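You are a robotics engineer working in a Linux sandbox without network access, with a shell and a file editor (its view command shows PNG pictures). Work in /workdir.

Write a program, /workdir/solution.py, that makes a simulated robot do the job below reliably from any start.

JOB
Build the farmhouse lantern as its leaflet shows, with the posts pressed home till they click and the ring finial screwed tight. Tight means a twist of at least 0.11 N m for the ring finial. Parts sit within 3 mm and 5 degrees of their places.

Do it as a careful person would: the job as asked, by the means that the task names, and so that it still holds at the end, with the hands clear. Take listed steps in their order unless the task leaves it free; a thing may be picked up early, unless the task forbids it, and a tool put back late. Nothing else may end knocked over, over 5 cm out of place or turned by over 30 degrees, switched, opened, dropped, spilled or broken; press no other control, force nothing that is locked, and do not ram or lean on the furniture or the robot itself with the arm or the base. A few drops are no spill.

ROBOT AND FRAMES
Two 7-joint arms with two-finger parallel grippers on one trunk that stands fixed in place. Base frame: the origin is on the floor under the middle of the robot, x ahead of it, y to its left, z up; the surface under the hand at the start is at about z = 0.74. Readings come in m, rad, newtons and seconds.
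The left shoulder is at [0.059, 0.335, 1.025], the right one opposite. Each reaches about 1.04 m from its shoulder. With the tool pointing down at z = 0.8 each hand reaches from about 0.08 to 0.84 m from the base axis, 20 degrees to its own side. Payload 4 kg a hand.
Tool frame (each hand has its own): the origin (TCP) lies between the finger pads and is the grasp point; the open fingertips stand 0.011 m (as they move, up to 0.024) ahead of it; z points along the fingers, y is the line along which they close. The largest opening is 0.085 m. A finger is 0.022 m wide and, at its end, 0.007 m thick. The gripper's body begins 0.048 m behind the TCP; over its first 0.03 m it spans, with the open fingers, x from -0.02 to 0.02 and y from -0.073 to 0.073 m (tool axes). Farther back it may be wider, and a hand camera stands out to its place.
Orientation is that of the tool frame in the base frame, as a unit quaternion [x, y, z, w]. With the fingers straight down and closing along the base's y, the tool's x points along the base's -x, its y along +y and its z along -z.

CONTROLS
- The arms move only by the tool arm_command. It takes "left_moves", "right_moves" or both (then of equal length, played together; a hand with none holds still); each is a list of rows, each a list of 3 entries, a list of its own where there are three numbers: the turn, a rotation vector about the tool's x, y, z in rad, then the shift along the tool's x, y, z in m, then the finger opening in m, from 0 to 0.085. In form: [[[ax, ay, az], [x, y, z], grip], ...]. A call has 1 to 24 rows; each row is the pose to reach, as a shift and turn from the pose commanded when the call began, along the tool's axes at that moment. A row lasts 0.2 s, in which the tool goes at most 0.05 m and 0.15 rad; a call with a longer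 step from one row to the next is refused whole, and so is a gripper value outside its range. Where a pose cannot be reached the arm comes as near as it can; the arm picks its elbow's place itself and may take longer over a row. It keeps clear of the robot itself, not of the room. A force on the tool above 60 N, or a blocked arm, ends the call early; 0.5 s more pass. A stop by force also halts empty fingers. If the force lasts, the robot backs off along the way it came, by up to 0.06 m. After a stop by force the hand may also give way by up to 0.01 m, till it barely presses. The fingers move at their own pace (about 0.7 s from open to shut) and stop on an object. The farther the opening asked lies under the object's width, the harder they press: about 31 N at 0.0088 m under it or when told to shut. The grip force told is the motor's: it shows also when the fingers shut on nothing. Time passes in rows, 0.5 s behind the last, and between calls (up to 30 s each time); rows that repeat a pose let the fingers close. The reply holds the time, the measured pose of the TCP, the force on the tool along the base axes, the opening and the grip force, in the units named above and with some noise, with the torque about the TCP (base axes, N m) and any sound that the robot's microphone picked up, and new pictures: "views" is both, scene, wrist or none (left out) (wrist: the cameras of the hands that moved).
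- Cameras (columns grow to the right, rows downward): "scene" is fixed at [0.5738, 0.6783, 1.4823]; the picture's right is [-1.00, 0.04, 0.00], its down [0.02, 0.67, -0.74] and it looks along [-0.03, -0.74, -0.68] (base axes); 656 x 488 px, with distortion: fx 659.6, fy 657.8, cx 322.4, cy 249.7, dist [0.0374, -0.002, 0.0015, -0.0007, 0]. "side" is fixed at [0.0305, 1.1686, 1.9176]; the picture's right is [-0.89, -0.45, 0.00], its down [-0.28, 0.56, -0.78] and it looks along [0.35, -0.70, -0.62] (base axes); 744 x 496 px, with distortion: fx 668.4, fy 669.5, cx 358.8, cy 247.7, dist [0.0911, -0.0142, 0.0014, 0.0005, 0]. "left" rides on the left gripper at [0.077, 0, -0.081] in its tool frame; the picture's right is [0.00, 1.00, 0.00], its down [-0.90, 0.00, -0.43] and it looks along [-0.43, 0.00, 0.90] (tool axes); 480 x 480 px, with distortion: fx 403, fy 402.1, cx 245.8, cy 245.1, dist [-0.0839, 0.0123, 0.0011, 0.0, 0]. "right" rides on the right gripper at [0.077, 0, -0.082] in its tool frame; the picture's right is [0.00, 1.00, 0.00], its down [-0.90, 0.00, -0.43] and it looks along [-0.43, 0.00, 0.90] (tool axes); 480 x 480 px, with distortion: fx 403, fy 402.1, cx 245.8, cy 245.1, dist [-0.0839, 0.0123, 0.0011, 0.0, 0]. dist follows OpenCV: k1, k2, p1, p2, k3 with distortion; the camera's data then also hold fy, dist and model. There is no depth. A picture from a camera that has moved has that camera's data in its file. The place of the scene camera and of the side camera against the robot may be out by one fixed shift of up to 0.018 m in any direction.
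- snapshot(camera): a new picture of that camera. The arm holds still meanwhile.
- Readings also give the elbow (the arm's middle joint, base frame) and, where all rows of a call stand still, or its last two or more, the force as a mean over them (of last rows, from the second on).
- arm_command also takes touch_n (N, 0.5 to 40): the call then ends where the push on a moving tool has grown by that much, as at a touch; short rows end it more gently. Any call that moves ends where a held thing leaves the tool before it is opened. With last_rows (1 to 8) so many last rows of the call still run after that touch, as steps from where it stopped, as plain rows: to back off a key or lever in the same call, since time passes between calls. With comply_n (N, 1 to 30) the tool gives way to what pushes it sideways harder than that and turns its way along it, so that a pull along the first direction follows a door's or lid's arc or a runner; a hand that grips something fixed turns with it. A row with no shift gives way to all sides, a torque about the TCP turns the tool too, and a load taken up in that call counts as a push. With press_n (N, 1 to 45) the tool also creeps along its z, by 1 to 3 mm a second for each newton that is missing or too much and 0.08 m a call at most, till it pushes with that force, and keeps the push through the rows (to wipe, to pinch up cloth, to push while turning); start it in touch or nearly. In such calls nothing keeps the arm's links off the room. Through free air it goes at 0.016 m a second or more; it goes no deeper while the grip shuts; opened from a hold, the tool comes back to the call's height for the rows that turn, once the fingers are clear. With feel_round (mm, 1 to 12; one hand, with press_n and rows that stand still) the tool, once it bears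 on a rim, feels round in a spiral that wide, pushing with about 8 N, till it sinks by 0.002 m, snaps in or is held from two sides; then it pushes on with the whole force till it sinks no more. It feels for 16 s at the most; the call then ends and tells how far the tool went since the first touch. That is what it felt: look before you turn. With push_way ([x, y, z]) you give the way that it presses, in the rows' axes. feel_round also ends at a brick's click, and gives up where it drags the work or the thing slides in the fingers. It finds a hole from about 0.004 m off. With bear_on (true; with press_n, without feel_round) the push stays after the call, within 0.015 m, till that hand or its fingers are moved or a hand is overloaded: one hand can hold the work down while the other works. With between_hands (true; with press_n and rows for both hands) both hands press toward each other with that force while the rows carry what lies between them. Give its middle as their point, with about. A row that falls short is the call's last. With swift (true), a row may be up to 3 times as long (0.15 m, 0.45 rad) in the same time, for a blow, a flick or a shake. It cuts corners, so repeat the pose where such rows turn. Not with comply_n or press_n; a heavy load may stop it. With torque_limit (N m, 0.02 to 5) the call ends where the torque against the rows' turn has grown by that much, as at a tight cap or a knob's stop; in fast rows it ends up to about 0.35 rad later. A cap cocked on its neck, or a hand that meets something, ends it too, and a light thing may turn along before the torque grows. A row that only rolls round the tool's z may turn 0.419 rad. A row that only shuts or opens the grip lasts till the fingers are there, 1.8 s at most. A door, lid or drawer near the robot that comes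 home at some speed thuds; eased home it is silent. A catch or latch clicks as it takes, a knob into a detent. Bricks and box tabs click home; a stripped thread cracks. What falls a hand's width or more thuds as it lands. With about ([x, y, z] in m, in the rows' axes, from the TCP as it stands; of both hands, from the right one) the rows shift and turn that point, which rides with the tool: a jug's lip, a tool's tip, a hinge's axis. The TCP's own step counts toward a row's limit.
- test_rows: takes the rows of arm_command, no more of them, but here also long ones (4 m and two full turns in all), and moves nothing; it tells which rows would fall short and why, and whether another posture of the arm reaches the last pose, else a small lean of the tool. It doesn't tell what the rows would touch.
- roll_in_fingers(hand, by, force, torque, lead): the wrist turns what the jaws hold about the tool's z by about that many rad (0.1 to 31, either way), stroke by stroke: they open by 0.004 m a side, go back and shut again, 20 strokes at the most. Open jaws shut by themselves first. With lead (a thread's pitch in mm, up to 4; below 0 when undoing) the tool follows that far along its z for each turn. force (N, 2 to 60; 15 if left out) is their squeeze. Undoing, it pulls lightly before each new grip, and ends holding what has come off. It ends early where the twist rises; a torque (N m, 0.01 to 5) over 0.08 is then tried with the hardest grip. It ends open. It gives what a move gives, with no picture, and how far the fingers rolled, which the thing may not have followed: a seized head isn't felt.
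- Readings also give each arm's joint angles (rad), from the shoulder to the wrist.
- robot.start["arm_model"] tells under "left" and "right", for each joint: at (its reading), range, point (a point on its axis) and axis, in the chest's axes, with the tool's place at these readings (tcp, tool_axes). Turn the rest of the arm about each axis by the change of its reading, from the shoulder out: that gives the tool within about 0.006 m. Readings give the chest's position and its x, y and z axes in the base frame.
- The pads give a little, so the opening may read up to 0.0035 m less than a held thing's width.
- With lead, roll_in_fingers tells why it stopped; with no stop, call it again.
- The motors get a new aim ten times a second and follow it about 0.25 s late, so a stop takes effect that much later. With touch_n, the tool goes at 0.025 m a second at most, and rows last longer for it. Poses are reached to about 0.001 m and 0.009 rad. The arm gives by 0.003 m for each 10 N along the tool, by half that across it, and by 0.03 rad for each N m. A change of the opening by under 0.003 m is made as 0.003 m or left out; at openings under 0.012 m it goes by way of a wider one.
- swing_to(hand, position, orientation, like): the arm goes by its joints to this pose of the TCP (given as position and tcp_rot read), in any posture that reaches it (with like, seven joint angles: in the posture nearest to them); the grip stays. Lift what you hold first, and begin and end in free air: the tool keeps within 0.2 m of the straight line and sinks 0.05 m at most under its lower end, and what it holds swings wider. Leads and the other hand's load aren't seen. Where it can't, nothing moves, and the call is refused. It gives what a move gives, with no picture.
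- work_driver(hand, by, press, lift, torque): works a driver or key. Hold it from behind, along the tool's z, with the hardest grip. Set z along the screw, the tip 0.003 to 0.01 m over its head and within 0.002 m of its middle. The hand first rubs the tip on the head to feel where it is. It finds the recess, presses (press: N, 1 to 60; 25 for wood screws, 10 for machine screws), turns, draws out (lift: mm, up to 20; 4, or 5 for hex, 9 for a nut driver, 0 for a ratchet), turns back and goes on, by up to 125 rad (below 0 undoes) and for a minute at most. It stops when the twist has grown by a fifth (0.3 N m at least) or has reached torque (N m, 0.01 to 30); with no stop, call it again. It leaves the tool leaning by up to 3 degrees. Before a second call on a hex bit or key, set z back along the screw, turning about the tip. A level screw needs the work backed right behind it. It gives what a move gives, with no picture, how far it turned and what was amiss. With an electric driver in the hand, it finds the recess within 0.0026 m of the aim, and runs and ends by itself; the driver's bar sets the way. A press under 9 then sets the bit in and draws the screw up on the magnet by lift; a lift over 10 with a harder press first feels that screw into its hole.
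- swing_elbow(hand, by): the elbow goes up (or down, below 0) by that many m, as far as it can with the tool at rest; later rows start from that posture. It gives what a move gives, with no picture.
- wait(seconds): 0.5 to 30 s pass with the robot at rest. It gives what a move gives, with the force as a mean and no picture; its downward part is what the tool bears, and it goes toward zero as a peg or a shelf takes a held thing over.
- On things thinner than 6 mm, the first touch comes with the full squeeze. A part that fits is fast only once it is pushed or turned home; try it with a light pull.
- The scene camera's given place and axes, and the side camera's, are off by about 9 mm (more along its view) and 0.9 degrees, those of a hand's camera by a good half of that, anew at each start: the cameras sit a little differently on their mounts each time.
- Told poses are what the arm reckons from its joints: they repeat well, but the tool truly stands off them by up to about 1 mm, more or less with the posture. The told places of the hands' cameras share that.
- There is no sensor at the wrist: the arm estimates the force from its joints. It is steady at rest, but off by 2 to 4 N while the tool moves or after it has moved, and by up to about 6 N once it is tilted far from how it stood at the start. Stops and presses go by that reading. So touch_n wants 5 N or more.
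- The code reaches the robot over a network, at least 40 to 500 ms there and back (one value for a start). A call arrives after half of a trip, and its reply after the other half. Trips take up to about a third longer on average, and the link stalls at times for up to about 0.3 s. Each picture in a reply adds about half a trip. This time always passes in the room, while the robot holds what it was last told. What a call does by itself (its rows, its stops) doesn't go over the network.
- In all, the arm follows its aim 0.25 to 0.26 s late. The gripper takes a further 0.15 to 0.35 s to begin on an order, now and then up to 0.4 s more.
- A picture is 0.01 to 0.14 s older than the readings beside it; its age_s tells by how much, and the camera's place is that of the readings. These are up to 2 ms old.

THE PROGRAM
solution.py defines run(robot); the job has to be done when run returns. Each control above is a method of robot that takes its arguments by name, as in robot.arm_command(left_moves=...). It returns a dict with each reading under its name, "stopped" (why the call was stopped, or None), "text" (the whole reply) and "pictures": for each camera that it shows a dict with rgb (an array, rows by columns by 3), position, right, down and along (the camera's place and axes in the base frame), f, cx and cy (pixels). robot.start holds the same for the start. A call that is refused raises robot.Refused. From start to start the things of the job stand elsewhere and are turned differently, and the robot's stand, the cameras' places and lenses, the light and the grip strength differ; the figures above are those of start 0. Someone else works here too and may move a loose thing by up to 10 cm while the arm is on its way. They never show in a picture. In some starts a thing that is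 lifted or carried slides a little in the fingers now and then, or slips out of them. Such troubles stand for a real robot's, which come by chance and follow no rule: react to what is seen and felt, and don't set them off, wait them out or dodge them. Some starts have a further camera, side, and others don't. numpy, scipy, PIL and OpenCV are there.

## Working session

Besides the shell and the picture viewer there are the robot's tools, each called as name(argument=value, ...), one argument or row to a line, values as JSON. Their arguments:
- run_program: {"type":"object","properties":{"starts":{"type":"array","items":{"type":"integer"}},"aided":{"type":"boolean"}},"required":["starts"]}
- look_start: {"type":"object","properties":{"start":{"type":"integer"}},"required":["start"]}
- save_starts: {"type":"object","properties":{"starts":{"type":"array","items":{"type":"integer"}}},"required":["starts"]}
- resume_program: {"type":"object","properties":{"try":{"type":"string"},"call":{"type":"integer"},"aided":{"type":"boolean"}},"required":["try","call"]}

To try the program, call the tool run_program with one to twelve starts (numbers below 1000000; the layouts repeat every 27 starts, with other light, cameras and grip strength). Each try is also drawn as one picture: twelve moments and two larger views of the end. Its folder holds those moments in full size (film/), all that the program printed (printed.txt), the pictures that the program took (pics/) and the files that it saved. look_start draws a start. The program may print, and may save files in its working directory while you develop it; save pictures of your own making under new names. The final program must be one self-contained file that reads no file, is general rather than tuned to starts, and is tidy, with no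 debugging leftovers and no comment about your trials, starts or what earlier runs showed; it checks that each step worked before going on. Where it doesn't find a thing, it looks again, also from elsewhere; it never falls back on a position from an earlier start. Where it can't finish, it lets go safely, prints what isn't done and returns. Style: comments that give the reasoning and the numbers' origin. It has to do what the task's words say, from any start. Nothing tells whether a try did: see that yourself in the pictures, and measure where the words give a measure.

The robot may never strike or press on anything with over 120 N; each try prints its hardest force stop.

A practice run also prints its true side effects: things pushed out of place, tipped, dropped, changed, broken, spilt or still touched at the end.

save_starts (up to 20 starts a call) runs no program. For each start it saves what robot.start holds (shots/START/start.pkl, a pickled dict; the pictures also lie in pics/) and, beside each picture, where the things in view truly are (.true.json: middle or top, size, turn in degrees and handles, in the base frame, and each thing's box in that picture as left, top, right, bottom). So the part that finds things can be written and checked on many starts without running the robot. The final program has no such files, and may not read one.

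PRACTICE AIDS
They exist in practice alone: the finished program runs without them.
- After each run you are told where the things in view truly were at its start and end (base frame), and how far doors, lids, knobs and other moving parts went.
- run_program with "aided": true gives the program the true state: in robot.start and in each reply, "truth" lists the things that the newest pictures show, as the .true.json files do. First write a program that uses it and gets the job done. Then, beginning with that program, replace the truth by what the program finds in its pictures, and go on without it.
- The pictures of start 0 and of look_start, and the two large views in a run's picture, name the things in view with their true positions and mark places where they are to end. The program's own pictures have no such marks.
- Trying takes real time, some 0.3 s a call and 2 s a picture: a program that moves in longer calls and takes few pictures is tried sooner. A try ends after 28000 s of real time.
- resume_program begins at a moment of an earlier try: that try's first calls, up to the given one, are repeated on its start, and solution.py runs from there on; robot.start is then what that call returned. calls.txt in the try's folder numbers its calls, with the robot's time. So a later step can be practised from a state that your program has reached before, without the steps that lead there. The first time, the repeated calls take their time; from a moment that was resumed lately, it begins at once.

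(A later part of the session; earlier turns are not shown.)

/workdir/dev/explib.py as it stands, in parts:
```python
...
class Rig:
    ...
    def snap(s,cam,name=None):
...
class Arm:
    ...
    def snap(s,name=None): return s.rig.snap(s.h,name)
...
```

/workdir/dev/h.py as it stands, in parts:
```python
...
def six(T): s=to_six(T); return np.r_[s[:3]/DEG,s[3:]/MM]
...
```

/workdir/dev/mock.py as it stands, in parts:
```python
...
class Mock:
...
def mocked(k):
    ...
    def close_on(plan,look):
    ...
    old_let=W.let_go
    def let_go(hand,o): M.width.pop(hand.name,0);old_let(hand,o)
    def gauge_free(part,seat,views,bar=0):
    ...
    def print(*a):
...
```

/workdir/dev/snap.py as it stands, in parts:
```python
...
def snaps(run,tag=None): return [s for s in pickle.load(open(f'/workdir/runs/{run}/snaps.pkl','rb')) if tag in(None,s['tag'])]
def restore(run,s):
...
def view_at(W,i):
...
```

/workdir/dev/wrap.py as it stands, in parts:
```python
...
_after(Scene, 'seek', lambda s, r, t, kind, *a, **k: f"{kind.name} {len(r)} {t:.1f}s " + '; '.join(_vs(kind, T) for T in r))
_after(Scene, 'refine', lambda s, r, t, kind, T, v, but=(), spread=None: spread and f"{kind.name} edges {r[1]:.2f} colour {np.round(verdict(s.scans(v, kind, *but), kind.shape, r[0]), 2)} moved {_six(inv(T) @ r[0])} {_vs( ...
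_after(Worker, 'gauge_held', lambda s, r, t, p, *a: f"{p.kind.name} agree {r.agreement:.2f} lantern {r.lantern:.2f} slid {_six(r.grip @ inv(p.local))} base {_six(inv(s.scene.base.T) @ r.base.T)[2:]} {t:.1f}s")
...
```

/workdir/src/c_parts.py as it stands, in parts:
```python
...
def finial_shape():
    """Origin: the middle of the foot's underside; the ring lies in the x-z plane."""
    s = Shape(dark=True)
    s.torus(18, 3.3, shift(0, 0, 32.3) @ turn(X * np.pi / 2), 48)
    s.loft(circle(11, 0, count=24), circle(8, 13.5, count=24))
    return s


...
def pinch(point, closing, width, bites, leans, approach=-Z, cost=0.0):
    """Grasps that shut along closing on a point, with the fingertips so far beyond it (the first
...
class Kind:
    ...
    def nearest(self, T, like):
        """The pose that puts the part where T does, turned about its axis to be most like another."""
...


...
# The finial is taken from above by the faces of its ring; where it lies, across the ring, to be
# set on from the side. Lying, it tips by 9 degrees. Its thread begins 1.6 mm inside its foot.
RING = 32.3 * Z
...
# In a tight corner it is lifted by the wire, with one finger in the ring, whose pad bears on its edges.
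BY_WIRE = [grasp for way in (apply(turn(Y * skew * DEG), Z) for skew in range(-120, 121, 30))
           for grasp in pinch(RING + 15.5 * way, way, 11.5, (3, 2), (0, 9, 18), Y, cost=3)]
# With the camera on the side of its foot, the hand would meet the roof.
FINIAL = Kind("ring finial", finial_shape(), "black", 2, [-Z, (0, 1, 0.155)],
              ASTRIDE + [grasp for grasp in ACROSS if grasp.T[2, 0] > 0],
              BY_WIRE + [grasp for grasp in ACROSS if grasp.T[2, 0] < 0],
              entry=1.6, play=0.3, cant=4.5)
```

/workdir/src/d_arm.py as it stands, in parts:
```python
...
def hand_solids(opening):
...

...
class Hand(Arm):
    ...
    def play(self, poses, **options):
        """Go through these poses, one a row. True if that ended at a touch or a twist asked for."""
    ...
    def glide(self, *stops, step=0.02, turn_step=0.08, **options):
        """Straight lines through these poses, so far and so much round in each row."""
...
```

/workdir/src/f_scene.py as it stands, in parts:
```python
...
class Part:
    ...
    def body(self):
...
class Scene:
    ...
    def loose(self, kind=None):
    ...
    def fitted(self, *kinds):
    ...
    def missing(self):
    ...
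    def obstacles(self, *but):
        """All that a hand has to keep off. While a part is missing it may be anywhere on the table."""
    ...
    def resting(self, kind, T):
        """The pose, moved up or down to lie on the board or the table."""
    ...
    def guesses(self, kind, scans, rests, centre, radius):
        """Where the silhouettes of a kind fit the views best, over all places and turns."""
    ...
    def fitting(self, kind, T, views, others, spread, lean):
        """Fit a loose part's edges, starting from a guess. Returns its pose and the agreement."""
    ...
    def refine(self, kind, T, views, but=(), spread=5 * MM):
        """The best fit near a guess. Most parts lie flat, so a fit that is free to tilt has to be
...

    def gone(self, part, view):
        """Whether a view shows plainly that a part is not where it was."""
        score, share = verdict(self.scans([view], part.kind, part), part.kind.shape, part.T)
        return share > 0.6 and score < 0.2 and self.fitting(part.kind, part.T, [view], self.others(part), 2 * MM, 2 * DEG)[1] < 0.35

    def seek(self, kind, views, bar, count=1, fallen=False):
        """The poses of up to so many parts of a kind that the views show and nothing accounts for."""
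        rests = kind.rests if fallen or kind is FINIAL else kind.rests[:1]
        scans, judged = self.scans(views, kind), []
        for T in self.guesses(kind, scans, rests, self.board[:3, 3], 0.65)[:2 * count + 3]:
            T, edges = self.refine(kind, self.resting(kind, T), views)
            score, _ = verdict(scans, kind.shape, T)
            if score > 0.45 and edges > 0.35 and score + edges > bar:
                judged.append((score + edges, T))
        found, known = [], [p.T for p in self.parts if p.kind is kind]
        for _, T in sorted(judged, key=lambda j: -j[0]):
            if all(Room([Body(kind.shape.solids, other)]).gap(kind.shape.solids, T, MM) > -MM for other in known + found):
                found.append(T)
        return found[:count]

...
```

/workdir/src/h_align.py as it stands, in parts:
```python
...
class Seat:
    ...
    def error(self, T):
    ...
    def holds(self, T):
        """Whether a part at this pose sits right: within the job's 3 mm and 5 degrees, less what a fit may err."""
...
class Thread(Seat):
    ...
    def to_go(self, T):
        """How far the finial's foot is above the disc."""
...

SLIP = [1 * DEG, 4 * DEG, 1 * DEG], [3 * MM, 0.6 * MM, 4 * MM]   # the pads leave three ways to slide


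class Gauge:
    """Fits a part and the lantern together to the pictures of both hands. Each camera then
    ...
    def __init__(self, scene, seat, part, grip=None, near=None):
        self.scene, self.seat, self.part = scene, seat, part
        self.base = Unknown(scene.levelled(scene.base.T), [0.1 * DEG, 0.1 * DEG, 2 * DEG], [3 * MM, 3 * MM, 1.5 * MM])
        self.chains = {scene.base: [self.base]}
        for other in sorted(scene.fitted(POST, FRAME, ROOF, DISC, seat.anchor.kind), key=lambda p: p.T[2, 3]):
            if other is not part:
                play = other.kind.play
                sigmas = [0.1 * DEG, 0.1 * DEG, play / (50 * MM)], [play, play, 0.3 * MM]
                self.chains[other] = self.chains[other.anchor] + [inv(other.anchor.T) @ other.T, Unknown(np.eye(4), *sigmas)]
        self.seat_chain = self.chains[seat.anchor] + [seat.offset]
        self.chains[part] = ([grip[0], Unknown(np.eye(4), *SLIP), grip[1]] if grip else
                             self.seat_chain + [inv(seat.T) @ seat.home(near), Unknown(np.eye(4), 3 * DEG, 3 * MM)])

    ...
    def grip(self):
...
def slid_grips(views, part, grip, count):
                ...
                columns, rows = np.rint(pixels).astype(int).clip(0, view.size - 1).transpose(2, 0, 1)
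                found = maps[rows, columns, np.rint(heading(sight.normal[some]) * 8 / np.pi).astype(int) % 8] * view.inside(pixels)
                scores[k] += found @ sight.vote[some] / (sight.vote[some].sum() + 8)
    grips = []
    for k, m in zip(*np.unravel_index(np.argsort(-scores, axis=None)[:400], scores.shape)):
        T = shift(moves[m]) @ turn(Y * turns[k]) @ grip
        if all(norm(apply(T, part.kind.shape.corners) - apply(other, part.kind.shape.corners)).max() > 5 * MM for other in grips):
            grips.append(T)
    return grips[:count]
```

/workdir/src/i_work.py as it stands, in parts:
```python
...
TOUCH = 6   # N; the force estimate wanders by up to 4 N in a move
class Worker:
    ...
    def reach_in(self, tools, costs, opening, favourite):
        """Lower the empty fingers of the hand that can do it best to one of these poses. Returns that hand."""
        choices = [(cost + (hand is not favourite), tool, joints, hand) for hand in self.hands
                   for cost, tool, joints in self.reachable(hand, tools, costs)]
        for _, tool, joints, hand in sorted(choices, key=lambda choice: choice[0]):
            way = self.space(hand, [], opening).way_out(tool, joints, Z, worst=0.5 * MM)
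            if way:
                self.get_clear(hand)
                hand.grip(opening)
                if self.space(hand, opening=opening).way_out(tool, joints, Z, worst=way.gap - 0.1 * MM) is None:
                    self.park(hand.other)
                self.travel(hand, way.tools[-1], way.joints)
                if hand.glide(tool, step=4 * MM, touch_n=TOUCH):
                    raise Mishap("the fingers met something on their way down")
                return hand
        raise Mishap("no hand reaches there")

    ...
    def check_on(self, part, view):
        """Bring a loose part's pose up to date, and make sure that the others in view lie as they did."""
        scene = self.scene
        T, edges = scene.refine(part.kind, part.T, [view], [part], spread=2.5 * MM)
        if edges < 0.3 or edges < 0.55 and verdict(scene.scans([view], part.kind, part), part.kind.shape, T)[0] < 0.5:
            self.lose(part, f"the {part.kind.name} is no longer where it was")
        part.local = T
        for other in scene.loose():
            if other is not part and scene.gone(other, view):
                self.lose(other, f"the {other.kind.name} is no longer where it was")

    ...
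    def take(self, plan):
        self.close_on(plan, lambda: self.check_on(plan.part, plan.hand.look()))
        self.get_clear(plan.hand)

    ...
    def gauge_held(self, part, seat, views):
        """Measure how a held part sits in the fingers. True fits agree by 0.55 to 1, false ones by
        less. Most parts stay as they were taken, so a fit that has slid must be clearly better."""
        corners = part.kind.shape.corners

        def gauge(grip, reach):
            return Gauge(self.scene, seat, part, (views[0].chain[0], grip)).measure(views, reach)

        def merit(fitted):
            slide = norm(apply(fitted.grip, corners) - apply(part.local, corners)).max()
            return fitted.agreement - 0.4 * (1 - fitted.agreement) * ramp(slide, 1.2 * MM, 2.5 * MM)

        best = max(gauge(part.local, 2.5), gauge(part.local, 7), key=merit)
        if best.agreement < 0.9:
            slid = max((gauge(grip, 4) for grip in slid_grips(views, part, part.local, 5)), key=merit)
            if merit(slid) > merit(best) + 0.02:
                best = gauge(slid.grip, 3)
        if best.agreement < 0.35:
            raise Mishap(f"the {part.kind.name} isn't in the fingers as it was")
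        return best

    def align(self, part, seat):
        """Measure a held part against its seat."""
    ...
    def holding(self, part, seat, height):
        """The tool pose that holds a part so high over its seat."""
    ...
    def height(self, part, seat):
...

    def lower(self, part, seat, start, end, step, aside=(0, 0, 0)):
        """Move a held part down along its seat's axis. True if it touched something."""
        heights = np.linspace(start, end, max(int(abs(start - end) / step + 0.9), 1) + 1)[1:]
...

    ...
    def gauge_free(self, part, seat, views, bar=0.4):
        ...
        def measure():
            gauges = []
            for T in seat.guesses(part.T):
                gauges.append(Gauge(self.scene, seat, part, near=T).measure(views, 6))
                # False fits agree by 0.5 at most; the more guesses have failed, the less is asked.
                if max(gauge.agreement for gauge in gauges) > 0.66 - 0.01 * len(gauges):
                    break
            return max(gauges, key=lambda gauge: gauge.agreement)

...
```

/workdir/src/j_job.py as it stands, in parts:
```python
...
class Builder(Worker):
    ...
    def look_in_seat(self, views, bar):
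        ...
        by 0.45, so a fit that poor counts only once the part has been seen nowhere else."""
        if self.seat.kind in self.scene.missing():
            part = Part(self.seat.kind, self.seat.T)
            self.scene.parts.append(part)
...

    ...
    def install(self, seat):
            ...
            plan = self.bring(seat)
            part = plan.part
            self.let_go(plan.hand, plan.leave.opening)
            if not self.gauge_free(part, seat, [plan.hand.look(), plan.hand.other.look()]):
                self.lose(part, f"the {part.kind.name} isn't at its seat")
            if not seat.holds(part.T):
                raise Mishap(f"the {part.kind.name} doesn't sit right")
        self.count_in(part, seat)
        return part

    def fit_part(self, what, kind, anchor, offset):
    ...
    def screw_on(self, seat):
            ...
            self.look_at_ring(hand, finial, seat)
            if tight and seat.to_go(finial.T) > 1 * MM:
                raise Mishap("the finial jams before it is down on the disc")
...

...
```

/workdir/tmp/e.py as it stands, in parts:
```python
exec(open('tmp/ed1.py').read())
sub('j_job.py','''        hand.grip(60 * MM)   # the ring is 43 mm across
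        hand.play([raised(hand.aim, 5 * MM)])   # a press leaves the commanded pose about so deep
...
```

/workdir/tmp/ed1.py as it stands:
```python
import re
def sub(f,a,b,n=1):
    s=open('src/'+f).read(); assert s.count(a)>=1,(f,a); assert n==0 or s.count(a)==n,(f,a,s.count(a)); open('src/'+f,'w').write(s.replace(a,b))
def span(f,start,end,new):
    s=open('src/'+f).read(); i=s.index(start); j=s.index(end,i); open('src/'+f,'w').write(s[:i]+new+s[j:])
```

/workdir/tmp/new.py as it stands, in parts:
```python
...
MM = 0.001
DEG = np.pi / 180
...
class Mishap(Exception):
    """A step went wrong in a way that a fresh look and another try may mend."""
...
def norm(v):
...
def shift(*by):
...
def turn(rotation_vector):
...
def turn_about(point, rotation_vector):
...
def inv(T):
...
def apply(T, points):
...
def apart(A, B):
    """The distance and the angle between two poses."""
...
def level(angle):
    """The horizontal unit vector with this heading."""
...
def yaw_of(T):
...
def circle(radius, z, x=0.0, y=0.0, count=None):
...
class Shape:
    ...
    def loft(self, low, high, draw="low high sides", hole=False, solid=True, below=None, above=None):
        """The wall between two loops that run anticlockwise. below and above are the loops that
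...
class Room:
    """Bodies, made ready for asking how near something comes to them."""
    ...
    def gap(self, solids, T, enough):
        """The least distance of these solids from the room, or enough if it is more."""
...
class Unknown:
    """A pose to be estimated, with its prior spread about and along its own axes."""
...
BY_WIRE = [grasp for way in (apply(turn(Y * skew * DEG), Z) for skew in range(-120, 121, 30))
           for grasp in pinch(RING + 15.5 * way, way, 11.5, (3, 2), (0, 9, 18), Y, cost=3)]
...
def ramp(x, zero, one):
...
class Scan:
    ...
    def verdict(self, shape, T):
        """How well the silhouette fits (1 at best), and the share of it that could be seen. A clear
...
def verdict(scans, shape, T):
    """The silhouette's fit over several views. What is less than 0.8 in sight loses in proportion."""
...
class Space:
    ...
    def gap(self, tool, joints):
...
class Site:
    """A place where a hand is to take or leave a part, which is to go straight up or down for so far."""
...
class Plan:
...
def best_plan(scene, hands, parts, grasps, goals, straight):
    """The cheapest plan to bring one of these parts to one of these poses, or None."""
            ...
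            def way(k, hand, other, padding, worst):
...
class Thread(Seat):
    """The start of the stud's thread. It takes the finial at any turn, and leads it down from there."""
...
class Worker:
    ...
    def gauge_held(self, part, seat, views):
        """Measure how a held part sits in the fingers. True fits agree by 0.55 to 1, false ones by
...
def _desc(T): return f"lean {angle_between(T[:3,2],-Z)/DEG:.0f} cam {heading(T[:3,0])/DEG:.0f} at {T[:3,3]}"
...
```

```bash
cd /workdir && python3 - <<'E'
exec(open('tmp/ed1.py').read())
# finial shape and kind
sub('c_parts.py','s.loft(circle(11, 0, count=24), circle(8, 13.5, count=24))','s.loft(circle(11, 0, count=48), circle(8, 13.5, count=48))')
sub('c_parts.py','Its thread begins 1.6 mm inside its foot.','Its thread begins 1.1 mm inside its foot.')
sub('c_parts.py','entry=1.6, play=0.3, cant=4.5)','entry=1.1, play=0.3, cant=4.5)')
# refine askew
sub('f_scene.py','''    def gone(self, part, view):''','''    def refine_askew(self, kind, T, views, but=(), spread=5 * MM):
        """As refine, but a part that fits poorly may also lie across the board's edge or lean on something."""
        best, others = self.refine(kind, T, views, but, spread), self.others(*but)

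        def best_of(start, turns):
            starts = [self.resting(kind, turn_about(apply(start, kind.shape.middle), by * DEG) @ start) for by in turns]
            return max((self.fitting(kind, S, views, others, 4 * MM, 8 * DEG) for S in starts), key=lambda found: found[1])

        if best[1] > 0.8:
            return best
        leaning, _ = best_of(best[0], [by * level(way * DEG) for by in (15, 30) for way in range(0, 360, 45)])
        leaning = best_of(leaning, [by * Z for by in (0, 10, -10, 20, -20)])
        return leaning if leaning[1] > best[1] + 0.12 else best

    def gone(self, part, view):''')
sub('f_scene.py','''            T, edges = self.refine(kind, self.resting(kind, T), views)
            score, _''','''            T = self.resting(kind, T)
            T, edges = (self.refine_askew if fallen and verdict(scans, kind.shape, T)[0] > 0.4 else self.refine)(kind, T, views)
            score, _''')
sub('i_work.py','T, edges = scene.refine(part.kind, part.T, [view], [part], spread=2.5 * MM)','T, edges = scene.refine_askew(part.kind, part.T, [view], [part], spread=2.5 * MM)')
sub('i_work.py','''        self.close_on(plan, lambda: self.check_on(plan.part, plan.hand.look()))
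''','''        part = plan.part

        def look():
            self.check_on(part, plan.hand.look())
            if apart(part.kind.nearest(part.T, plan.take.T), plan.take.T)[1] > 9 * DEG:
                raise Mishap(f"the {part.kind.name} lies otherwise than it seemed from afar")

        self.close_on(plan, look)
''')
# held fit
sub('h_align.py','''SLIP = [1 * DEG, 4 * DEG, 1 * DEG], [3 * MM, 0.6 * MM, 4 * MM]   # the pads leave three ways to slide
''','''def slip(kind):
    """How far a held part may be off. The pads leave three ways to slide; a ring may also roll between them."""
    return Unknown(np.eye(4), np.array([2.5, 4, 5] if kind is FINIAL else [1, 4, 1]) * DEG, [3 * MM, 0.6 * MM, 4 * MM])
''')
sub('h_align.py','[grip[0], Unknown(np.eye(4), *SLIP), grip[1]]','[grip[0], slip(part.kind), grip[1]]')
sub('h_align.py','''    return grips[:count]
''','''    return grips[:count] + [grip @ turn_about(RING * MM, Y * by * DEG) for by in (-36, -18, 18, 36) if part.kind is FINIAL]
''')
# sink, insert
span('i_work.py','    def lower(self','    def let_go(','''    def lower(self, part, seat, end):
        """Move a held part along its seat's axis. True if it touched something."""
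        start = self.height(part, seat)
        heights = np.linspace(start, end, int(abs(start - end) / (5 * MM)) + 2)[1:]
        return part.host.glide(*[self.holding(part, seat, height) for height in heights], touch_n=TOUCH)

    def seated(self, part, seat):
        """Whether a held part is nearer to its seat than to the rim. After a touch the hand gives way by up to 2 mm."""
        kind = part.kind
        return self.height(part, seat) < kind.early + min(0.55 * (kind.entry - kind.early), 4.2 * MM)

    def sink(self, part, seat, aside):
        """Lower a part from just over the rim till it touches: slowly past the rim and onto the seat.
        Arm and pads give by 1 mm for each newton, so the way goes on for 6 mm and more beyond either.
        It is one call, since a touch counts from the call's start."""
        kind = part.kind
        past = kind.entry - 6 * MM
        heights = np.r_[np.linspace(kind.entry + 0.5 * MM, past, 6), np.arange(past, 3 * MM, -20 * MM)[1:], np.arange(min(3 * MM, past), -9 * MM, -1.5 * MM)]
        heights = np.unique(heights.clip(kind.early or None, np.inf))[::-1]
        part.host.play([shift(aside * (height >= past)) @ self.holding(part, seat, height) for height in heights], touch_n=TOUCH)

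    def insert(self, part, seat):
        """Each entry meets the rim with its own chance error, so a second one mostly goes in where the
        first didn't; they spiral outward, since the measure itself may be 1.5 mm off. The part may
        slide in the fingers at a touch, so only a new measure tells whether it is in."""
        hand, over, clicks = part.host, part.kind.entry + 4 * MM, self.line.clicks
        hand.glide(self.holding(part, seat, self.height(part, seat)), step=5 * MM)
        self.lower(part, seat, over)
        for attempt in range(10):
            self.align(part, seat)
            if self.seated(part, seat) or self.line.clicks > clicks:
                return
            if self.height(part, seat) < over - 3 * MM:
                self.lower(part, seat, over)
            aside = 0.55 * MM * np.sqrt(attempt) * level(2.4 * attempt + yaw_of(seat.T))
            hand.glide(shift(aside) @ self.holding(part, seat, over - 2 * MM), step=2 * MM)
            self.sink(part, seat, aside)
        if not seat.holds(part.T):
            raise Mishap(f"the {part.kind.name} doesn't go in")

''')
sub('i_work.py','''            gauges = []
            for T in seat.guesses(part.T):
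''','''            gauges = [Gauge(self.scene, seat, part, near=part.T).measure(views, 2.5)]
            for T in seat.guesses(part.T):
''')
sub('i_work.py','0.66 - 0.01 * len(gauges)','0.67 - 0.01 * len(gauges)')
sub('j_job.py','''        if self.seat.kind in self.scene.missing():
            part = Part''','''        for part in self.scene.loose(self.seat.kind):
            if norm(self.seat.error(part.T)[:3, 3]) < 6 * MM:
                self.gauge_free(part, self.seat, views, 0.6)
        if self.seat.kind in self.scene.missing():
            part = Part''')
sub('j_job.py','if tight and seat.to_go(finial.T) > 1 * MM:','if tight and seat.to_go(finial.T) > 1.8 * MM:')
E
sed -i "s/_after(Scene, 'refine', lambda/_after(Scene, 'refine_askew', lambda/" dev/wrap.py
grep -n "self.lower\|\.lower(" src/*.py dev/mock.py; git -C /workdir status 2>/dev/null | head -1; sed -n 1,80p dev/mock.py
```

```text
src/i_work.py:379:        self.lower(part, seat, over)
src/i_work.py:385:                self.lower(part, seat, over)
dev/mock.py:44:        W.lower(part,seat,W.height(part,seat),part.kind.early,5*MM)
exec(open('/workdir/dev/lay.py').read())
import copy,traceback
class Mock:
    """Kinematics only."""
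    class Refused(Exception): pass
    def __init__(s):
        s.start=START;s.state={k:v for k,v in START.items() if k!='pictures'};s.t=0;s.swings=0;s.width={}
    def bind(s,W): s.W=W;s.H={h.name:h for h in W.hands};s.cmd={n:h.T for n,h in s.H.items()}
    def put(s,n,T,q):
        s.cmd[n]=T;s.state=dict(s.state);s.state.update({n+'_position':T[:3,3].copy(),n+'_tcp_rot':Rotation.from_matrix(T[:3,:3]).as_quat(),n+'_joint angles':q,'text':'','stopped':None})
    def swing_to(s,hand,position,orientation,like):
        s.t+=2+2*np.abs(np.array(like)-s.H[hand].joints).max();s.swings+=1
        s.put(hand,pose(Rotation.from_quat(orientation).as_matrix(),position),np.array(like));return s.state
    def arm_command(s,**kw):
        n='left' if 'left_moves' in kw else 'right';rows=kw[n+'_moves'];h=s.H[n];q=h.joints;T0=T=s.cmd[n];s.t+=0.6+0.2*len(rows)
        if 'touch_n' in kw and any(f.name=='press_home' for f in traceback.extract_stack()[-5:-4]): rows=rows[:4]
        if traceback.extract_stack()[-4].name=='wring': rows=[]
        g=h.order
        for r,p,g in rows:
            N=T0@from_six(np.r_[r,p]);d,a=apart(T,N);T=N
            if d>0.05 or a>(0.419 if norm(np.array(r)[:2])<1e-3 else 0.15): print('   ROW TOO LONG',d,a,[f.name for f in traceback.extract_stack()[-5:-1]])
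            f=h.following(T,q)
            if f is None: s.short=getattr(s,'short',0)+1;s.where=[f.name for f in traceback.extract_stack()[-5:-1]]
            else: q=f
        s.put(n,T,q);s.state[n+'_opening']=max(g,s.width.get(n,0),0.0066*bool(s.W.scene.fitted(FINIAL)))
        if 'press_n' in kw: s.state['text']='heard: snap'
        if 'touch_n' in kw and any(f.name=='press_home' for f in traceback.extract_stack()[-5:-4]): s.state['stopped']='asked'
        if 'torque_limit' in kw and s.W.seat:
            s.strokes=getattr(s,'strokes',0)+1
            if s.W.seat.to_go(s.W.scene.fitted(FINIAL)[0].T)<0.2*MM: s.state['stopped']='asked';s.state[n+'_moment']=[0,0,0.5]
        return s.state
def mocked(k):
    M=Mock();W=Builder(M);M.bind(W);W.scene=world(k);W.survey=lambda:None;W.M=M
    W.check_on=lambda part,view:None
    old_close=W.close_on
    def close_on(plan,look):
        M.width[plan.hand.name]=plan.grasp.width;old_close(plan,lambda:None)
    W.close_on=close_on
    W.align=lambda *a,**k:None
    for h in W.hands:
        h.look=lambda:None
        h.swing_to(h.forward(h.parked)[1][0],h.parked)
    def sink(part,seat,aside):
        W.lower(part,seat,W.height(part,seat),part.kind.early,5*MM)
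    old_let=W.let_go
    def let_go(hand,o): M.width.pop(hand.name,0);old_let(hand,o)
    def gauge_free(part,seat,views,bar=0):
        T=seat.home(raised(part.T,-0.5*MM*(part.kind is FINIAL and bool(part.host) and seat.to_go(part.T)>5*MM)));part.local=inv(part.host.T)@T if part.host else T;return True
    def bare(view,count=3):
        class V:
            image=np.ones((480,480,3),np.float32)
            project=staticmethod(lambda p:np.full(p.shape[:-1]+(2,),100.)+500*(p[...,1:2]>W.scene.board[1,3]+0.03))
            inside=staticmethod(lambda p:(p<480).all(-1))
        return Scene.bare_spots(W.scene,V)
    W.scene.bare_spots=bare
    W.sink=sink;W.gauge_free=gauge_free;W.let_go=let_go;W.search=lambda *a:None
    W.persist=lambda what,step,*a,tries=1:Builder.persist(W,what,step,*a,tries=1)
    return W
if __name__=='__main__':
    import builtins
    verbose=len(sys.argv)>2
    def print(*a):
        if verbose or not str(a[0]).startswith('done'): builtins.print(*a)
    D=[];_d=Gauge.doubt
    def dd(s,v): D.append(_d(s,v));return D[-1]
    Gauge.doubt=dd
    for k in eval(sys.argv[1]):
        W=mocked(k);t=time.time();old=W.viewpoint
        def vp(plan,seat,ways):
            t=time.time();r=old(plan,seat,ways)
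            if verbose or r is None and len(ways)<4: print('   view',seat.kind.name,plan.hand.name,desc(plan.leave.back.tools[0]),'|',r and desc(r[0]),r and np.round(apply(r[0]@plan.hand.other.mount,[0,0,0])-seat.T[:3,3],2),round(time.time()-t,1),'doubts',np.round(np.percentile(D or [0],[0,50,100])*1000,2),len(D));D.clear()
            return r
        W.viewpoint=vp
        try: W.build()
        except Unfinished as e: print('UNFINISHED',e)
        print('layout',k,'t',round(W.M.t),'swings',W.M.swings,'short rows',getattr(W.M,'short',0),getattr(W.M,'where',''),'cpu',round(time.time()-t))
```

```bash
cd /workdir && sed -i 's/W.lower(part,seat,W.height(part,seat),part.kind.early,5\*MM)/W.lower(part,seat,part.kind.early)/' dev/mock.py && cat > dev/s26.py <<'E'
exec(open('/workdir/dev/snap.py').read())
import os
for run in sys.argv[1:]:
    S=[s for s in snaps(run,'held') if s['seat'] and s['seat'][0]=='ring finial']
    s=S[-1];n=s['n'];W=restore(run,s);part=W.part;views=[view_at(W,n-1),view_at(W,n)]
    L0=part.local.copy();ref=W.gauge_held(part,W.seat,views);out=[]
    for a,b in ((4,0),(-8,0),(14,0),(-25,0),(6,10),(0,-20)):
        part.local=turn(Y*b*DEG)@ref.grip@turn_about(RING*MM,Y*a*DEG);g=W.gauge_held(part,W.seat,views)
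        out.append((round(float(norm((g.grip-ref.grip)[:3,3])*1000),1),round(float(g.agreement),2)))
    print(run,round(ref.agreement,2),six(ref.grip@inv(L0)).round(1),out,flush=True)
E
(OMP_NUM_THREADS=1 python3 dev/s26.py 025_start148 025_start137 025_start140 025_start141 > tmp/o1 & OMP_NUM_THREADS=1 python3 dev/s26.py 025_start149 022_start109 022_start111 022_start124 > tmp/o2; wait; cat tmp/o1 tmp/o2)
cat > dev/s27.py <<'E'
exec(open('/workdir/dev/snap.py').read())
# refine_askew on all check snapshots: where does it differ from refine?
for run in sys.argv[1:]:
    cnt=0;t=time.time()
    for s in snaps(run,'check'):
        W=restore(run,s);p=W.part;v=view_at(W,s['n']);sc=W.scene
        A=sc.refine(p.kind,p.T,[v],[p],spread=2.5*MM)
        if A[1]>0.8: continue
        B=sc.refine_askew(p.kind,p.T,[v],[p],spread=2.5*MM);cnt+=1
        if B[1]!=A[1]: print(run,s['n'],p.kind.name,round(A[1],2),round(B[1],2),six(inv(A[0])@B[0]).round(1),flush=True)
    print(run,'poor fits',cnt,round(time.time()-t))
E
(OMP_NUM_THREADS=1 python3 dev/s27.py 025_start148 025_start137 025_start140 022_start109 022_start111 > tmp/o1 & OMP_NUM_THREADS=1 python3 dev/s27.py 025_start149 025_start139 025_start141 022_start124 022_start120 > tmp/o2; wait; cat tmp/o1 tmp/o2)
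```

```text
025_start148 0.79 [-2.5  1.4  8.6 -0.1 -0.5 -0.4] [(0.1, 0.82), (0.0, 0.82), (0.1, 0.81), (0.1, 0.82), (0.2, 0.83), (0.1, 0.81)]
025_start137 0.8 [-0.3 -0.1  0.2 -0.  -0.1  0.1] [(0.0, 0.81), (4.3, 0.69), (0.0, 0.82), (14.1, 0.66), (0.2, 0.81), (0.0, 0.8)]
025_start140 0.86 [ 0.2  0.2  0.1 -0.1  0.1 -0. ] [(0.2, 0.86), (0.1, 0.86), (0.1, 0.86), (0.1, 0.85), (0.0, 0.86), (0.1, 0.86)]
025_start141 0.75 [ 0.6  0.  -0.  -0.   0.2  0. ] [(0.0, 0.76), (0.4, 0.75), (0.0, 0.74), (0.0, 0.74), (0.0, 0.74), (0.0, 0.74)]
025_start149 0.82 [-0.   0.   0.4  0.2  0.  -0.2] [(0.0, 0.82), (0.0, 0.83), (0.0, 0.82), (0.0, 0.82), (0.2, 0.81), (0.0, 0.82)]
022_start109 0.8 [-0.9  0.3  1.4  0.2 -0.3 -0.3] [(0.0, 0.81), (0.0, 0.8), (0.2, 0.84), (0.0, 0.81), (0.0, 0.81), (0.0, 0.81)]
022_start111 0.77 [-1.4  0.4  0.2  0.1 -0.4 -0.3] [(0.0, 0.79), (0.1, 0.8), (0.1, 0.8), (0.1, 0.8), (0.1, 0.82), (0.1, 0.8)]
022_start124 0.7 [-0.5 -0.7  1.4  0.2 -0.3  0.5] [(0.0, 0.71), (0.1, 0.72), (0.1, 0.71), (0.1, 0.72), (0.1, 0.72), (0.0, 0.72)]
025_start148 poor fits 5 8
025_start137 poor fits 3 7
025_start140 479 ring finial 0.78 0.94 [  8.4  -3.1 -22.8   0.9   9.9  -1.3]
025_start140 481 ring finial 0.54 0.91 [  4.5  -4.4 -19.6   0.4   4.7  -2.2]
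025_start140 483 ring finial 0.46 0.86 [  5.6  -5.7 -21.4   0.4   5.3  -4. ]
025_start140 499 ring finial 0.77 0.94 [  8.3  -3.1 -22.9   0.7   9.6  -1.4]
025_start140 501 ring finial 0.64 0.92 [ -0.8   3.6 -21.6  -0.3   1.3  -0.4]
025_start140 503 ring finial 0.36 0.83 [  8.2  -3.9 -22.6   0.8   8.9  -5. ]
025_start140 519 ring finial 0.62 0.94 [  6.8   5.  -22.   -0.8  10.    0.3]
025_start140 521 ring finial 0.6 0.91 [  3.7  -4.8 -19.6   0.3   5.1  -2.8]
025_start140 523 ring finial 0.5 0.84 [  2.1  -5.  -17.3   0.2   3.   -2.8]
025_start140 poor fits 18 17
022_start109 poor fits 8 10
022_start111 poor fits 8 11
025_start149 poor fits 8 10
025_start139 474 ring finial 0.52 0.93 [  6.3  12.2 -22.9  -4.4   9.7   0.6]
025_start139 476 ring finial 0.48 0.92 [  6.   10.9 -22.8  -4.    9.6   0.2]
025_start139 478 ring finial 0.28 0.88 [  6.3  12.3 -23.   -4.2   9.    0.7]
025_start139 492 ring finial 0.58 0.93 [  8.3   3.8 -23.6   0.4  10.2   0.2]
025_start139 494 ring finial 0.46 0.91 [  8.    5.1 -23.8   0.2  10.5  -4.7]
025_start139 496 ring finial 0.31 0.87 [  7.5   6.8 -23.3   0.2   9.5  -0.6]
025_start139 510 ring finial 0.56 0.94 [  5.   18.4 -22.4  -8.3  10.2   1.2]
025_start139 512 ring finial 0.48 0.92 [  5.9  10.1 -22.7  -3.6   9.1   0.3]
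025_start139 514 ring finial 0.31 0.87 [  6.4  11.1 -23.3  -3.6   9.8   0.5]
025_start139 528 ring finial 0.62 0.93 [  7.8   5.7 -23.4  -0.7  10.2   0.1]
025_start139 530 ring finial 0.41 0.9 [  7.7   5.  -23.8  -0.3   9.9   0.1]
025_start139 532 ring finial 0.32 0.86 [  7.4   6.2 -23.5   0.2   9.6  -0.5]
025_start139 546 ring finial 0.59 0.93 [  7.6   5.5 -23.4  -0.7  10.4   0.1]
025_start139 548 ring finial 0.4 0.91 [  7.9   4.3 -23.8   0.2   9.9   0.1]
025_start139 550 ring finial 0.27 0.87 [  7.4   6.2 -23.5   0.    9.9  -0.4]
025_start139 564 ring finial 0.61 0.92 [  8.1   4.  -23.6   0.4  10.4   0.2]
025_start139 566 ring finial 0.37 0.91 [  7.7   3.5 -23.9   0.9  10.4  -0.1]
025_start139 580 ring finial 0.58 0.93 [  7.9   4.1 -23.5   0.3  10.4   0.1]
025_start139 582 ring finial 0.39 0.91 [  7.9   3.5 -23.9   0.7   9.9  -0. ]
025_start139 584 ring finial 0.29 0.88 [  7.4   7.2 -23.4  -0.    9.6  -0.6]
025_start139 598 ring finial 0.59 0.93 [  8.    3.8 -23.7   0.5  10.2   0.3]
025_start139 600 ring finial 0.44 0.92 [  7.8   4.6 -23.8   0.3  10.5  -4.6]
025_start139 602 ring finial 0.26 0.89 [  7.5   6.3 -23.5   0.1   9.4  -0.3]
025_start139 poor fits 27 23
025_start141 322 panel 0.61 0.74 [-15.    0.3   0.8   0.2 -21.8  12.5]
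025_start141 poor fits 11 13
022_start124 257 candle 0.18 0.43 [-16.9  12.9   1.   -6.2 -11.9  10.6]
022_start124 259 candle 0.21 0.36 [ 3.5  9.2 -3.9 -5.8 -1.2  6.9]
022_start124 276 candle 0.41 0.68 [-12.  -16.   18.2  13.1 -11.2   4.5]
022_start124 289 candle 0.35 0.73 [ -7.8 -28.4  17.   14.3  -5.8   0.4]
022_start124 302 candle 0.27 0.73 [-11.3 -13.9  -8.2   7.3 -14.8   0.2]
022_start124 315 candle 0.31 0.63 [ 10.4 -22.3  -7.5  10.7   6.9  -3.3]
022_start124 poor fits 20 17
022_start120 poor fits 4 7
```

```bash
cd /workdir && python3 - <<'E'
exec(open('tmp/ed1.py').read())
sub('f_scene.py','return leaning if leaning[1] > best[1] + 0.12 else best','return leaning if leaning[1] > max(best[1] + 0.12, 0.78) else best')
sub('f_scene.py','''may also lie across the board's edge or lean on something."""''','''may also lie across the board's edge or lean on
        something. With so many starts, false fits agree by up to 0.75."""''')
sub('i_work.py','''less. Most parts stay as they were taken, so a fit that has slid must be clearly better."""
        corners = part.kind.shape.corners''','''less. Most parts stay as they were taken, so a fit that has slid must be clearly better;
        only the finial rolls readily."""
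        corners, caution = part.kind.shape.corners, 0.1 if part.kind is FINIAL else 0.4''')
sub('i_work.py','fitted.agreement - 0.4 * (1','fitted.agreement - caution * (1')
E
cat > dev/s28.py <<'E'
exec(open('/workdir/dev/snap.py').read())
def report(W,p):
    sc=W.scene;seat=Thread(FINIAL,W.seat.anchor,W.seat.offset);t=time.time()
    plan=best_plan(sc,W.hands,[p],FINIAL.grasps,seat.goals,4.1*MM)
    print('pose',p.middle,p.T[:3,2],p.T[:3,1],'plan',plan and (plan.hand.name,_desc(plan.take.back.tools[0]),round(plan.take.cost,1),round(plan.leave.cost,1),plan.grasp.width),round(time.time()-t,1))
    for h in W.hands:
        S=Site(h,FINIAL,FINIAL.lifts,p.T,20*MM,sc.obstacles(p));ok=[(g,S.best(g)) for g in range(len(FINIAL.lifts))]
        print(h.name,'reachable',np.isfinite(S.strains.min(1)).sum(),'of',len(ok),'lifts',[(round(FINIAL.lifts[g].width*1000),round(s.cost,1)) for g,s in ok if s][:12])
for run,n in (('025_start139',478),('025_start140',483)):
    s=[s for s in snaps(run,'check') if s['n']==n][0];W=restore(run,s);p=W.part
    p.local=W.scene.refine_askew(p.kind,p.T,[view_at(W,n)],[p],spread=2.5*MM)[0];report(W,p)
run='025_start148';s=snaps(run,'aside')[-1];W=restore(run,s);report(W,W.part);print([b.T[:3,3] for b in W.scene.stands],W.scene.board[:3,3])
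E
OMP_NUM_THREADS=1 python3 dev/s28.py; OMP_NUM_THREADS=1 python3 dev/s26.py 025_start137 022_start124
```

```text
pose [ 0.506 -0.249  0.75 ] [ 0.212  0.977 -0.003] [ 0.397 -0.089 -0.914] plan None 0.3
left reachable 392 of 392 lifts [(12, np.float64(6.4)), (12, np.float64(6.8)), (12, np.float64(4.6)), (12, np.float64(5.4)), (12, np.float64(5.8)), (12, np.float64(3.6)), (12, np.float64(3.4)), (12, np.float64(5.3)), (12, np.float64(6.1)), (12, np.float64(4.1)), (12, np.float64(3.2)), (12, np.float64(5.8))]
right reachable 356 of 392 lifts [(12, np.float64(6.0)), (12, np.float64(6.6)), (12, np.float64(5.0)), (12, np.float64(5.5)), (12, np.float64(5.4)), (12, np.float64(4.9)), (12, np.float64(4.8)), (12, np.float64(5.7)), (12, np.float64(5.5)), (12, np.float64(4.7)), (12, np.float64(6.5)), (12, np.float64(4.9))]
pose [ 0.503 -0.148  0.751] [ 0.282  0.959 -0.022] [ 0.367 -0.129 -0.921] plan None 0.3
left reachable 392 of 392 lifts [(12, np.float64(6.3)), (12, np.float64(4.4)), (12, np.float64(6.8)), (12, np.float64(6.0)), (12, np.float64(5.2)), (12, np.float64(5.8)), (12, np.float64(4.0)), (12, np.float64(6.4)), (12, np.float64(5.3)), (12, np.float64(7.8)), (12, np.float64(5.6)), (12, np.float64(4.4))]
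right reachable 390 of 392 lifts [(12, np.float64(5.2)), (12, np.float64(5.9)), (12, np.float64(5.4)), (12, np.float64(4.6)), (12, np.float64(3.8)), (12, np.float64(4.8)), (12, np.float64(3.0)), (12, np.float64(5.7)), (12, np.float64(4.6)), (12, np.float64(7.6)), (12, np.float64(7.2)), (12, np.float64(6.2))]
pose [0.672 0.259 0.755] [-0.02  -0.988 -0.153] [ 0.003  0.153 -0.988] plan None 0.3
left reachable 390 of 392 lifts []
right reachable 46 of 392 lifts []
[array([0.64 , 0.256, 0.748]), array([0.64 , 0.125, 0.764]), array([0.705, 0.125, 0.763]), array([0.574, 0.125, 0.764]), array([0.555, 0.053, 0.756]), array([0.574, 0.255, 0.748]), array([0.705, 0.256, 0.748]), array([0.77 , 0.256, 0.748]), array([0.771, 0.127, 0.763])] [ 0.68  -0.065  0.749]
025_start137 0.8 [-0.3 -0.1  0.2 -0.  -0.1  0.1] [(0.0, 0.81), (4.3, 0.69), (0.0, 0.82), (32.1, 0.73), (0.2, 0.81), (0.0, 0.8)]
022_start124 0.7 [-0.5 -0.7  1.4  0.2 -0.3  0.5] [(0.0, 0.71), (0.1, 0.72), (0.1, 0.71), (0.1, 0.72), (0.1, 0.72), (0.0, 0.72)]
```

```bash
cd /workdir && python3 - <<'E'
exec(open('tmp/ed1.py').read())
sub('i_work.py','''only the finial rolls readily."""
        corners, caution = part.kind.shape.corners, 0.1 if part.kind is FINIAL else 0.4''','''only the finial rolls readily, which takes its foot a long way."""
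        corners, far = part.kind.shape.corners, (20 if part.kind is FINIAL else 2.5) * MM''')
sub('i_work.py','fitted.agreement - caution * (1 - fitted.agreement) * ramp(slide, 1.2 * MM, 2.5 * MM)','fitted.agreement - 0.4 * (1 - fitted.agreement) * ramp(slide, far / 2, far)')
sub('h_align.py','for by in (-36, -18, 18, 36) if','for by in (-30, -20, -10, 10, 20, 30) if')
E
cat > dev/s29.py <<'E'
exec(open('/workdir/dev/snap.py').read())
run='025_start148';s=snaps(run,'aside')[-1];W=restore(run,s);p=W.part;sc=W.scene
print('rest',(sc.resting(FINIAL,p.T)-p.T)[2,3]*1000, 'wary',sc.wary)
B=sc.obstacles(p)+[p.body()]
for g,grasp in enumerate(BY_WIRE):
    for spin in FINIAL.spins:
        tool=p.T@spin@grasp.T
        if tool[2,2]>-0.95 or abs(tool[1,1])<0.8: continue
        gaps=[(k,round(Room([b]).gap(hand_solids(o),tool,0.01)*1000,1)) for o in (grasp.width,grasp.width+7*MM) for k,b in enumerate(B)]
        print(g,_desc(tool),[x for x in gaps if x[1]<2],len(B))
E
OMP_NUM_THREADS=1 python3 dev/s29.py | head -20; OMP_NUM_THREADS=1 python3 dev/s26.py 025_start137 025_start148
```

```text
rest 0.016217748104008223 wary False
60 lean 16 cam 31 at [0.685 0.24  0.773] [(15, np.float64(-3.2)), (26, np.float64(-3.6)), (29, np.float64(-0.3)), (15, np.float64(-3.5)), (26, np.float64(-5.1)), (29, np.float64(1.1))] 30
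61 lean 16 cam 31 at [0.685 0.24  0.774] [(15, np.float64(-2.3)), (26, np.float64(-3.9)), (29, np.float64(0.0)), (15, np.float64(-2.6)), (26, np.float64(-5.0)), (29, np.float64(1.1))] 30
62 lean 9 cam 30 at [0.682 0.239 0.773] [(15, np.float64(-1.6)), (26, np.float64(-2.7)), (29, np.float64(-0.0)), (15, np.float64(-1.9)), (26, np.float64(-4.1)), (29, np.float64(1.6))] 30
63 lean 9 cam 30 at [0.682 0.238 0.774] [(15, np.float64(-0.6)), (26, np.float64(-2.8)), (29, np.float64(-0.3)), (15, np.float64(-0.9)), (26, np.float64(-4.0)), (29, np.float64(1.6))] 30
64 lean 9 cam 29 at [0.679 0.237 0.773] [(15, np.float64(-1.6)), (26, np.float64(-5.1)), (29, np.float64(-0.1)), (15, np.float64(-1.9)), (26, np.float64(-3.6)), (29, np.float64(1.7))] 30
65 lean 9 cam 29 at [0.679 0.237 0.774] [(15, np.float64(-0.6)), (26, np.float64(-2.4)), (29, np.float64(-0.1)), (15, np.float64(-0.9)), (26, np.float64(-3.6)), (29, np.float64(1.7))] 30
66 lean 15 cam 27 at [0.676 0.235 0.773] [(15, np.float64(-3.2)), (26, np.float64(-4.6)), (29, np.float64(-0.3)), (15, np.float64(-3.5)), (26, np.float64(-6.0)), (29, np.float64(1.6))] 30
67 lean 15 cam 27 at [0.676 0.235 0.774] [(15, np.float64(-2.2)), (26, np.float64(-4.4)), (29, np.float64(-0.0)), (15, np.float64(-2.6)), (26, np.float64(-5.9)), (29, np.float64(1.6))] 30
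72 lean 15 cam -153 at [0.676 0.235 0.773] [(15, np.float64(-3.2)), (26, np.float64(-4.6)), (29, np.float64(-0.0)), (15, np.float64(-3.5)), (26, np.float64(-6.0)), (29, np.float64(1.6))] 30
73 lean 15 cam -153 at [0.676 0.235 0.774] [(15, np.float64(-2.2)), (26, np.float64(-4.4)), (29, np.float64(-0.3)), (15, np.float64(-2.6)), (26, np.float64(-5.9)), (29, np.float64(1.6))] 30
74 lean 9 cam -151 at [0.679 0.237 0.773] [(15, np.float64(-1.6)), (26, np.float64(-5.1)), (29, np.float64(-0.1)), (15, np.float64(-1.9)), (26, np.float64(-3.6)), (29, np.float64(1.7))] 30
75 lean 9 cam -151 at [0.679 0.237 0.774] [(15, np.float64(-0.6)), (26, np.float64(-2.4)), (29, np.float64(-0.1)), (15, np.float64(-0.9)), (26, np.float64(-3.6)), (29, np.float64(1.7))] 30
76 lean 9 cam -150 at [0.682 0.239 0.773] [(15, np.float64(-1.6)), (26, np.float64(-2.7)), (29, np.float64(-0.0)), (15, np.float64(-1.9)), (26, np.float64(-4.1)), (29, np.float64(1.6))] 30
77 lean 9 cam -150 at [0.682 0.238 0.774] [(15, np.float64(-0.6)), (26, np.float64(-2.8)), (29, np.float64(-0.3)), (15, np.float64(-0.9)), (26, np.float64(-4.0)), (29, np.float64(1.6))] 30
78 lean 16 cam -149 at [0.685 0.24  0.773] [(15, np.float64(-3.2)), (26, np.float64(-3.6)), (29, np.float64(-0.3)), (15, np.float64(-3.5)), (26, np.float64(-5.1)), (29, np.float64(1.1))] 30
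79 lean 16 cam -149 at [0.685 0.24  0.774] [(15, np.float64(-2.3)), (26, np.float64(-3.9)), (29, np.float64(0.0)), (15, np.float64(-2.6)), (26, np.float64(-5.0)), (29, np.float64(1.1))] 30
82 lean 13 cam 0 at [0.675 0.235 0.773] [(15, np.float64(-3.0)), (29, np.float64(-0.0)), (15, np.float64(-3.4)), (29, np.float64(1.6))] 30
83 lean 13 cam 0 at [0.675 0.235 0.774] [(15, np.float64(-2.0)), (29, np.float64(-0.3)), (15, np.float64(-2.4)), (29, np.float64(1.6))] 30
84 lean 9 cam -1 at [0.671 0.235 0.773] [(15, np.float64(-1.3)), (29, np.float64(-0.1)), (15, np.float64(-1.7)), (29, np.float64(1.7))] 30
025_start137 0.8 [-0.3 -0.1  0.2 -0.  -0.1  0.1] [(0.0, 0.81), (0.0, 0.8), (0.0, 0.82), (0.0, 0.8), (0.2, 0.81), (0.0, 0.8)]
025_start148 0.79 [-2.5  1.4  8.6 -0.1 -0.5 -0.4] [(0.1, 0.82), (0.0, 0.82), (0.1, 0.81), (0.1, 0.81), (0.2, 0.83), (0.1, 0.81)]
```

```bash
cd /workdir && python3 - <<'E'
exec(open('tmp/ed1.py').read())
span('c_parts.py','BY_WIRE = [','# With the camera on','''TIPPED = turn(X * 8.8 * DEG)
BY_WIRE = [grasp for way in (apply(turn(Y * skew * DEG), Z) for skew in range(-120, 121, 30))
           for grasp in pinch(RING + 15.5 * way, apply(TIPPED, way), 11.5, (3, 2, 1.2), (0, 12), apply(TIPPED, Y), cost=3)]
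''')
sub('c_parts.py','[-Z, (0, 1, 0.155)]','[-Z, apply(TIPPED, Y)]')
E
python3 - <<'E'
exec(open('/workdir/dev/h.py').read())
print(apply(TIPPED,Y))
E
OMP_NUM_THREADS=1 python3 dev/s28.py | cut -c1-330; python3 dev/res.py 025_start139 474
```

```text
[0.    0.988 0.153]
pose [ 0.506 -0.249  0.75 ] [ 0.212  0.977 -0.003] [ 0.398 -0.089 -0.913] plan None 0.3
left reachable 374 of 374 lifts [(12, np.float64(7.7)), (12, np.float64(5.6)), (12, np.float64(6.4)), (12, np.float64(6.7)), (12, np.float64(5.6)), (12, np.float64(4.7)), (12, np.float64(3.6)), (12, np.float64(4.7)), (12, np.float64(4.5)), (12, np.float64(6.1)), (12, np.float64(5.1)), (12, np.float64(4.0))]
right reachable 330 of 374 lifts [(12, np.float64(7.4)), (12, np.float64(7.0)), (12, np.float64(6.4)), (12, np.float64(6.4)), (12, np.float64(5.4)), (12, np.float64(6.1)), (12, np.float64(5.0)), (12, np.float64(5.7)), (12, np.float64(4.2)), (12, np.float64(5.7)), (12, np.float64(4.7)), (12, np.float64(5.5))]
pose [ 0.503 -0.148  0.751] [ 0.282  0.959 -0.022] [ 0.367 -0.129 -0.921] plan None 0.3
left reachable 374 of 374 lifts [(12, np.float64(6.3)), (12, np.float64(4.5)), (12, np.float64(5.6)), (12, np.float64(4.1)), (12, np.float64(6.3)), (12, np.float64(5.5)), (12, np.float64(4.9)), (12, np.float64(3.7)), (12, np.float64(6.3)), (12, np.float64(5.2)), (12, np.float64(4.9)), (12, np.float64(7.3))]
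right reachable 372 of 374 lifts [(12, np.float64(7.0)), (12, np.float64(5.3)), (12, np.float64(6.9)), (12, np.float64(5.4)), (12, np.float64(5.9)), (12, np.float64(5.2)), (12, np.float64(6.3)), (12, np.float64(5.1)), (12, np.float64(5.5)), (12, np.float64(4.4)), (12, np.float64(4.1)), (12, np.float64(7.0))]
pose [0.672 0.259 0.755] [-0.02  -0.988 -0.153] [ 0.003  0.153 -0.988] plan None 0.3
left reachable 372 of 374 lifts [(12, np.float64(3.7)), (12, np.float64(2.9)), (12, np.float64(6.5)), (12, np.float64(5.7))]
right reachable 26 of 374 lifts []
[array([0.64 , 0.256, 0.748]), array([0.64 , 0.125, 0.764]), array([0.705, 0.125, 0.763]), array([0.574, 0.125, 0.764]), array([0.555, 0.053, 0.756]), array([0.574, 0.255, 0.748]), array([0.705, 0.256, 0.748]), array([0.77 , 0.256, 0.748]), array([0.771, 0.127, 0.763])] [ 0.68  -0.065  0.749]
2801 solution.py
resume at 474 check ring finial
```

resume_program(
  try="025_start139",
  call=474,
)

```text
start 139: the program ran to its end; ended at 1300 s after 201 calls; force stops 0; side effects: none; picture: runs/026_start139/film.png
truly, at the start (base frame, m): candle holder middle [0.619, -0.252, 0.762], turned -156.0 degrees; boxwood candle ring middle [0.716, -0.241, 0.757], turned 176.0 degrees; pillar candle middle [0.777, -0.094, 0.788], turned 108.0 degrees; cross panel middle [0.575, 0.255, 0.813], turned -90.0 degrees; cross panel middle [0.64, 0.255, 0.813], turned -90.0 degrees; cross panel middle [0.705, 0.255, 0.813], turned -90.0 degrees; cross panel middle [0.77, 0.255, 0.813], turned -90.0 degrees; top frame middle [0.839, -0.419, 0.757], turned 72.0 degrees; lantern roof middle [0.541, -0.394, 0.79], turned 130.0 degrees; roof disc middle [0.555, 0.053, 0.762], turned -90.0 degrees; corner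 post middle [0.575, 0.125, 0.83], turned -90.0 degrees; corner post middle [0.64, 0.125, 0.83], turned -90.0 degrees; corner post middle [0.705, 0.125, 0.83], turned -90.0 degrees; corner post middle [0.77, 0.125, 0.83], turned -90.0 degrees; ring finial middle [0.506, -0.247, 0.751], turned 168.0 degrees; lantern base middle [0.66, -0.065, 0.761], turned -90.0 degrees
truly, at the end (base frame, m): candle holder middle [0.661, -0.065, 0.774], turned -141.0 degrees; boxwood candle ring middle [0.66, -0.066, 0.781], turned -170.0 degrees; pillar candle middle [0.661, -0.065, 0.804], turned 124.0 degrees; cross panel middle [0.712, -0.065, 0.837], turned -91.0 degrees; cross panel middle [0.66, -0.013, 0.837], turned 0.0 degrees; cross panel middle [0.659, -0.117, 0.837], turned -1.0 degrees; cross panel middle [0.608, -0.065, 0.837], turned -90.0 degrees; top frame middle [0.66, -0.065, 0.909], turned 89.0 degrees; lantern roof middle [0.66, -0.065, 0.949], turned 178.0 degrees; roof disc middle [0.66, -0.065, 0.978], turned -138.0 degrees; corner post middle [0.609, -0.013, 0.838], turned -90.0 degrees; corner post middle [0.608, -0.117, 0.838], turned -90.0 degrees; corner post middle [0.713, -0.013, 0.838], turned -91.0 degrees; corner post middle [0.712, -0.117, 0.838], turned -90.0 degrees; ring finial middle [0.66, -0.065, 1.01], turned 100.0 degrees
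mishaps 2 | [198 1285s] The lantern is built.
```

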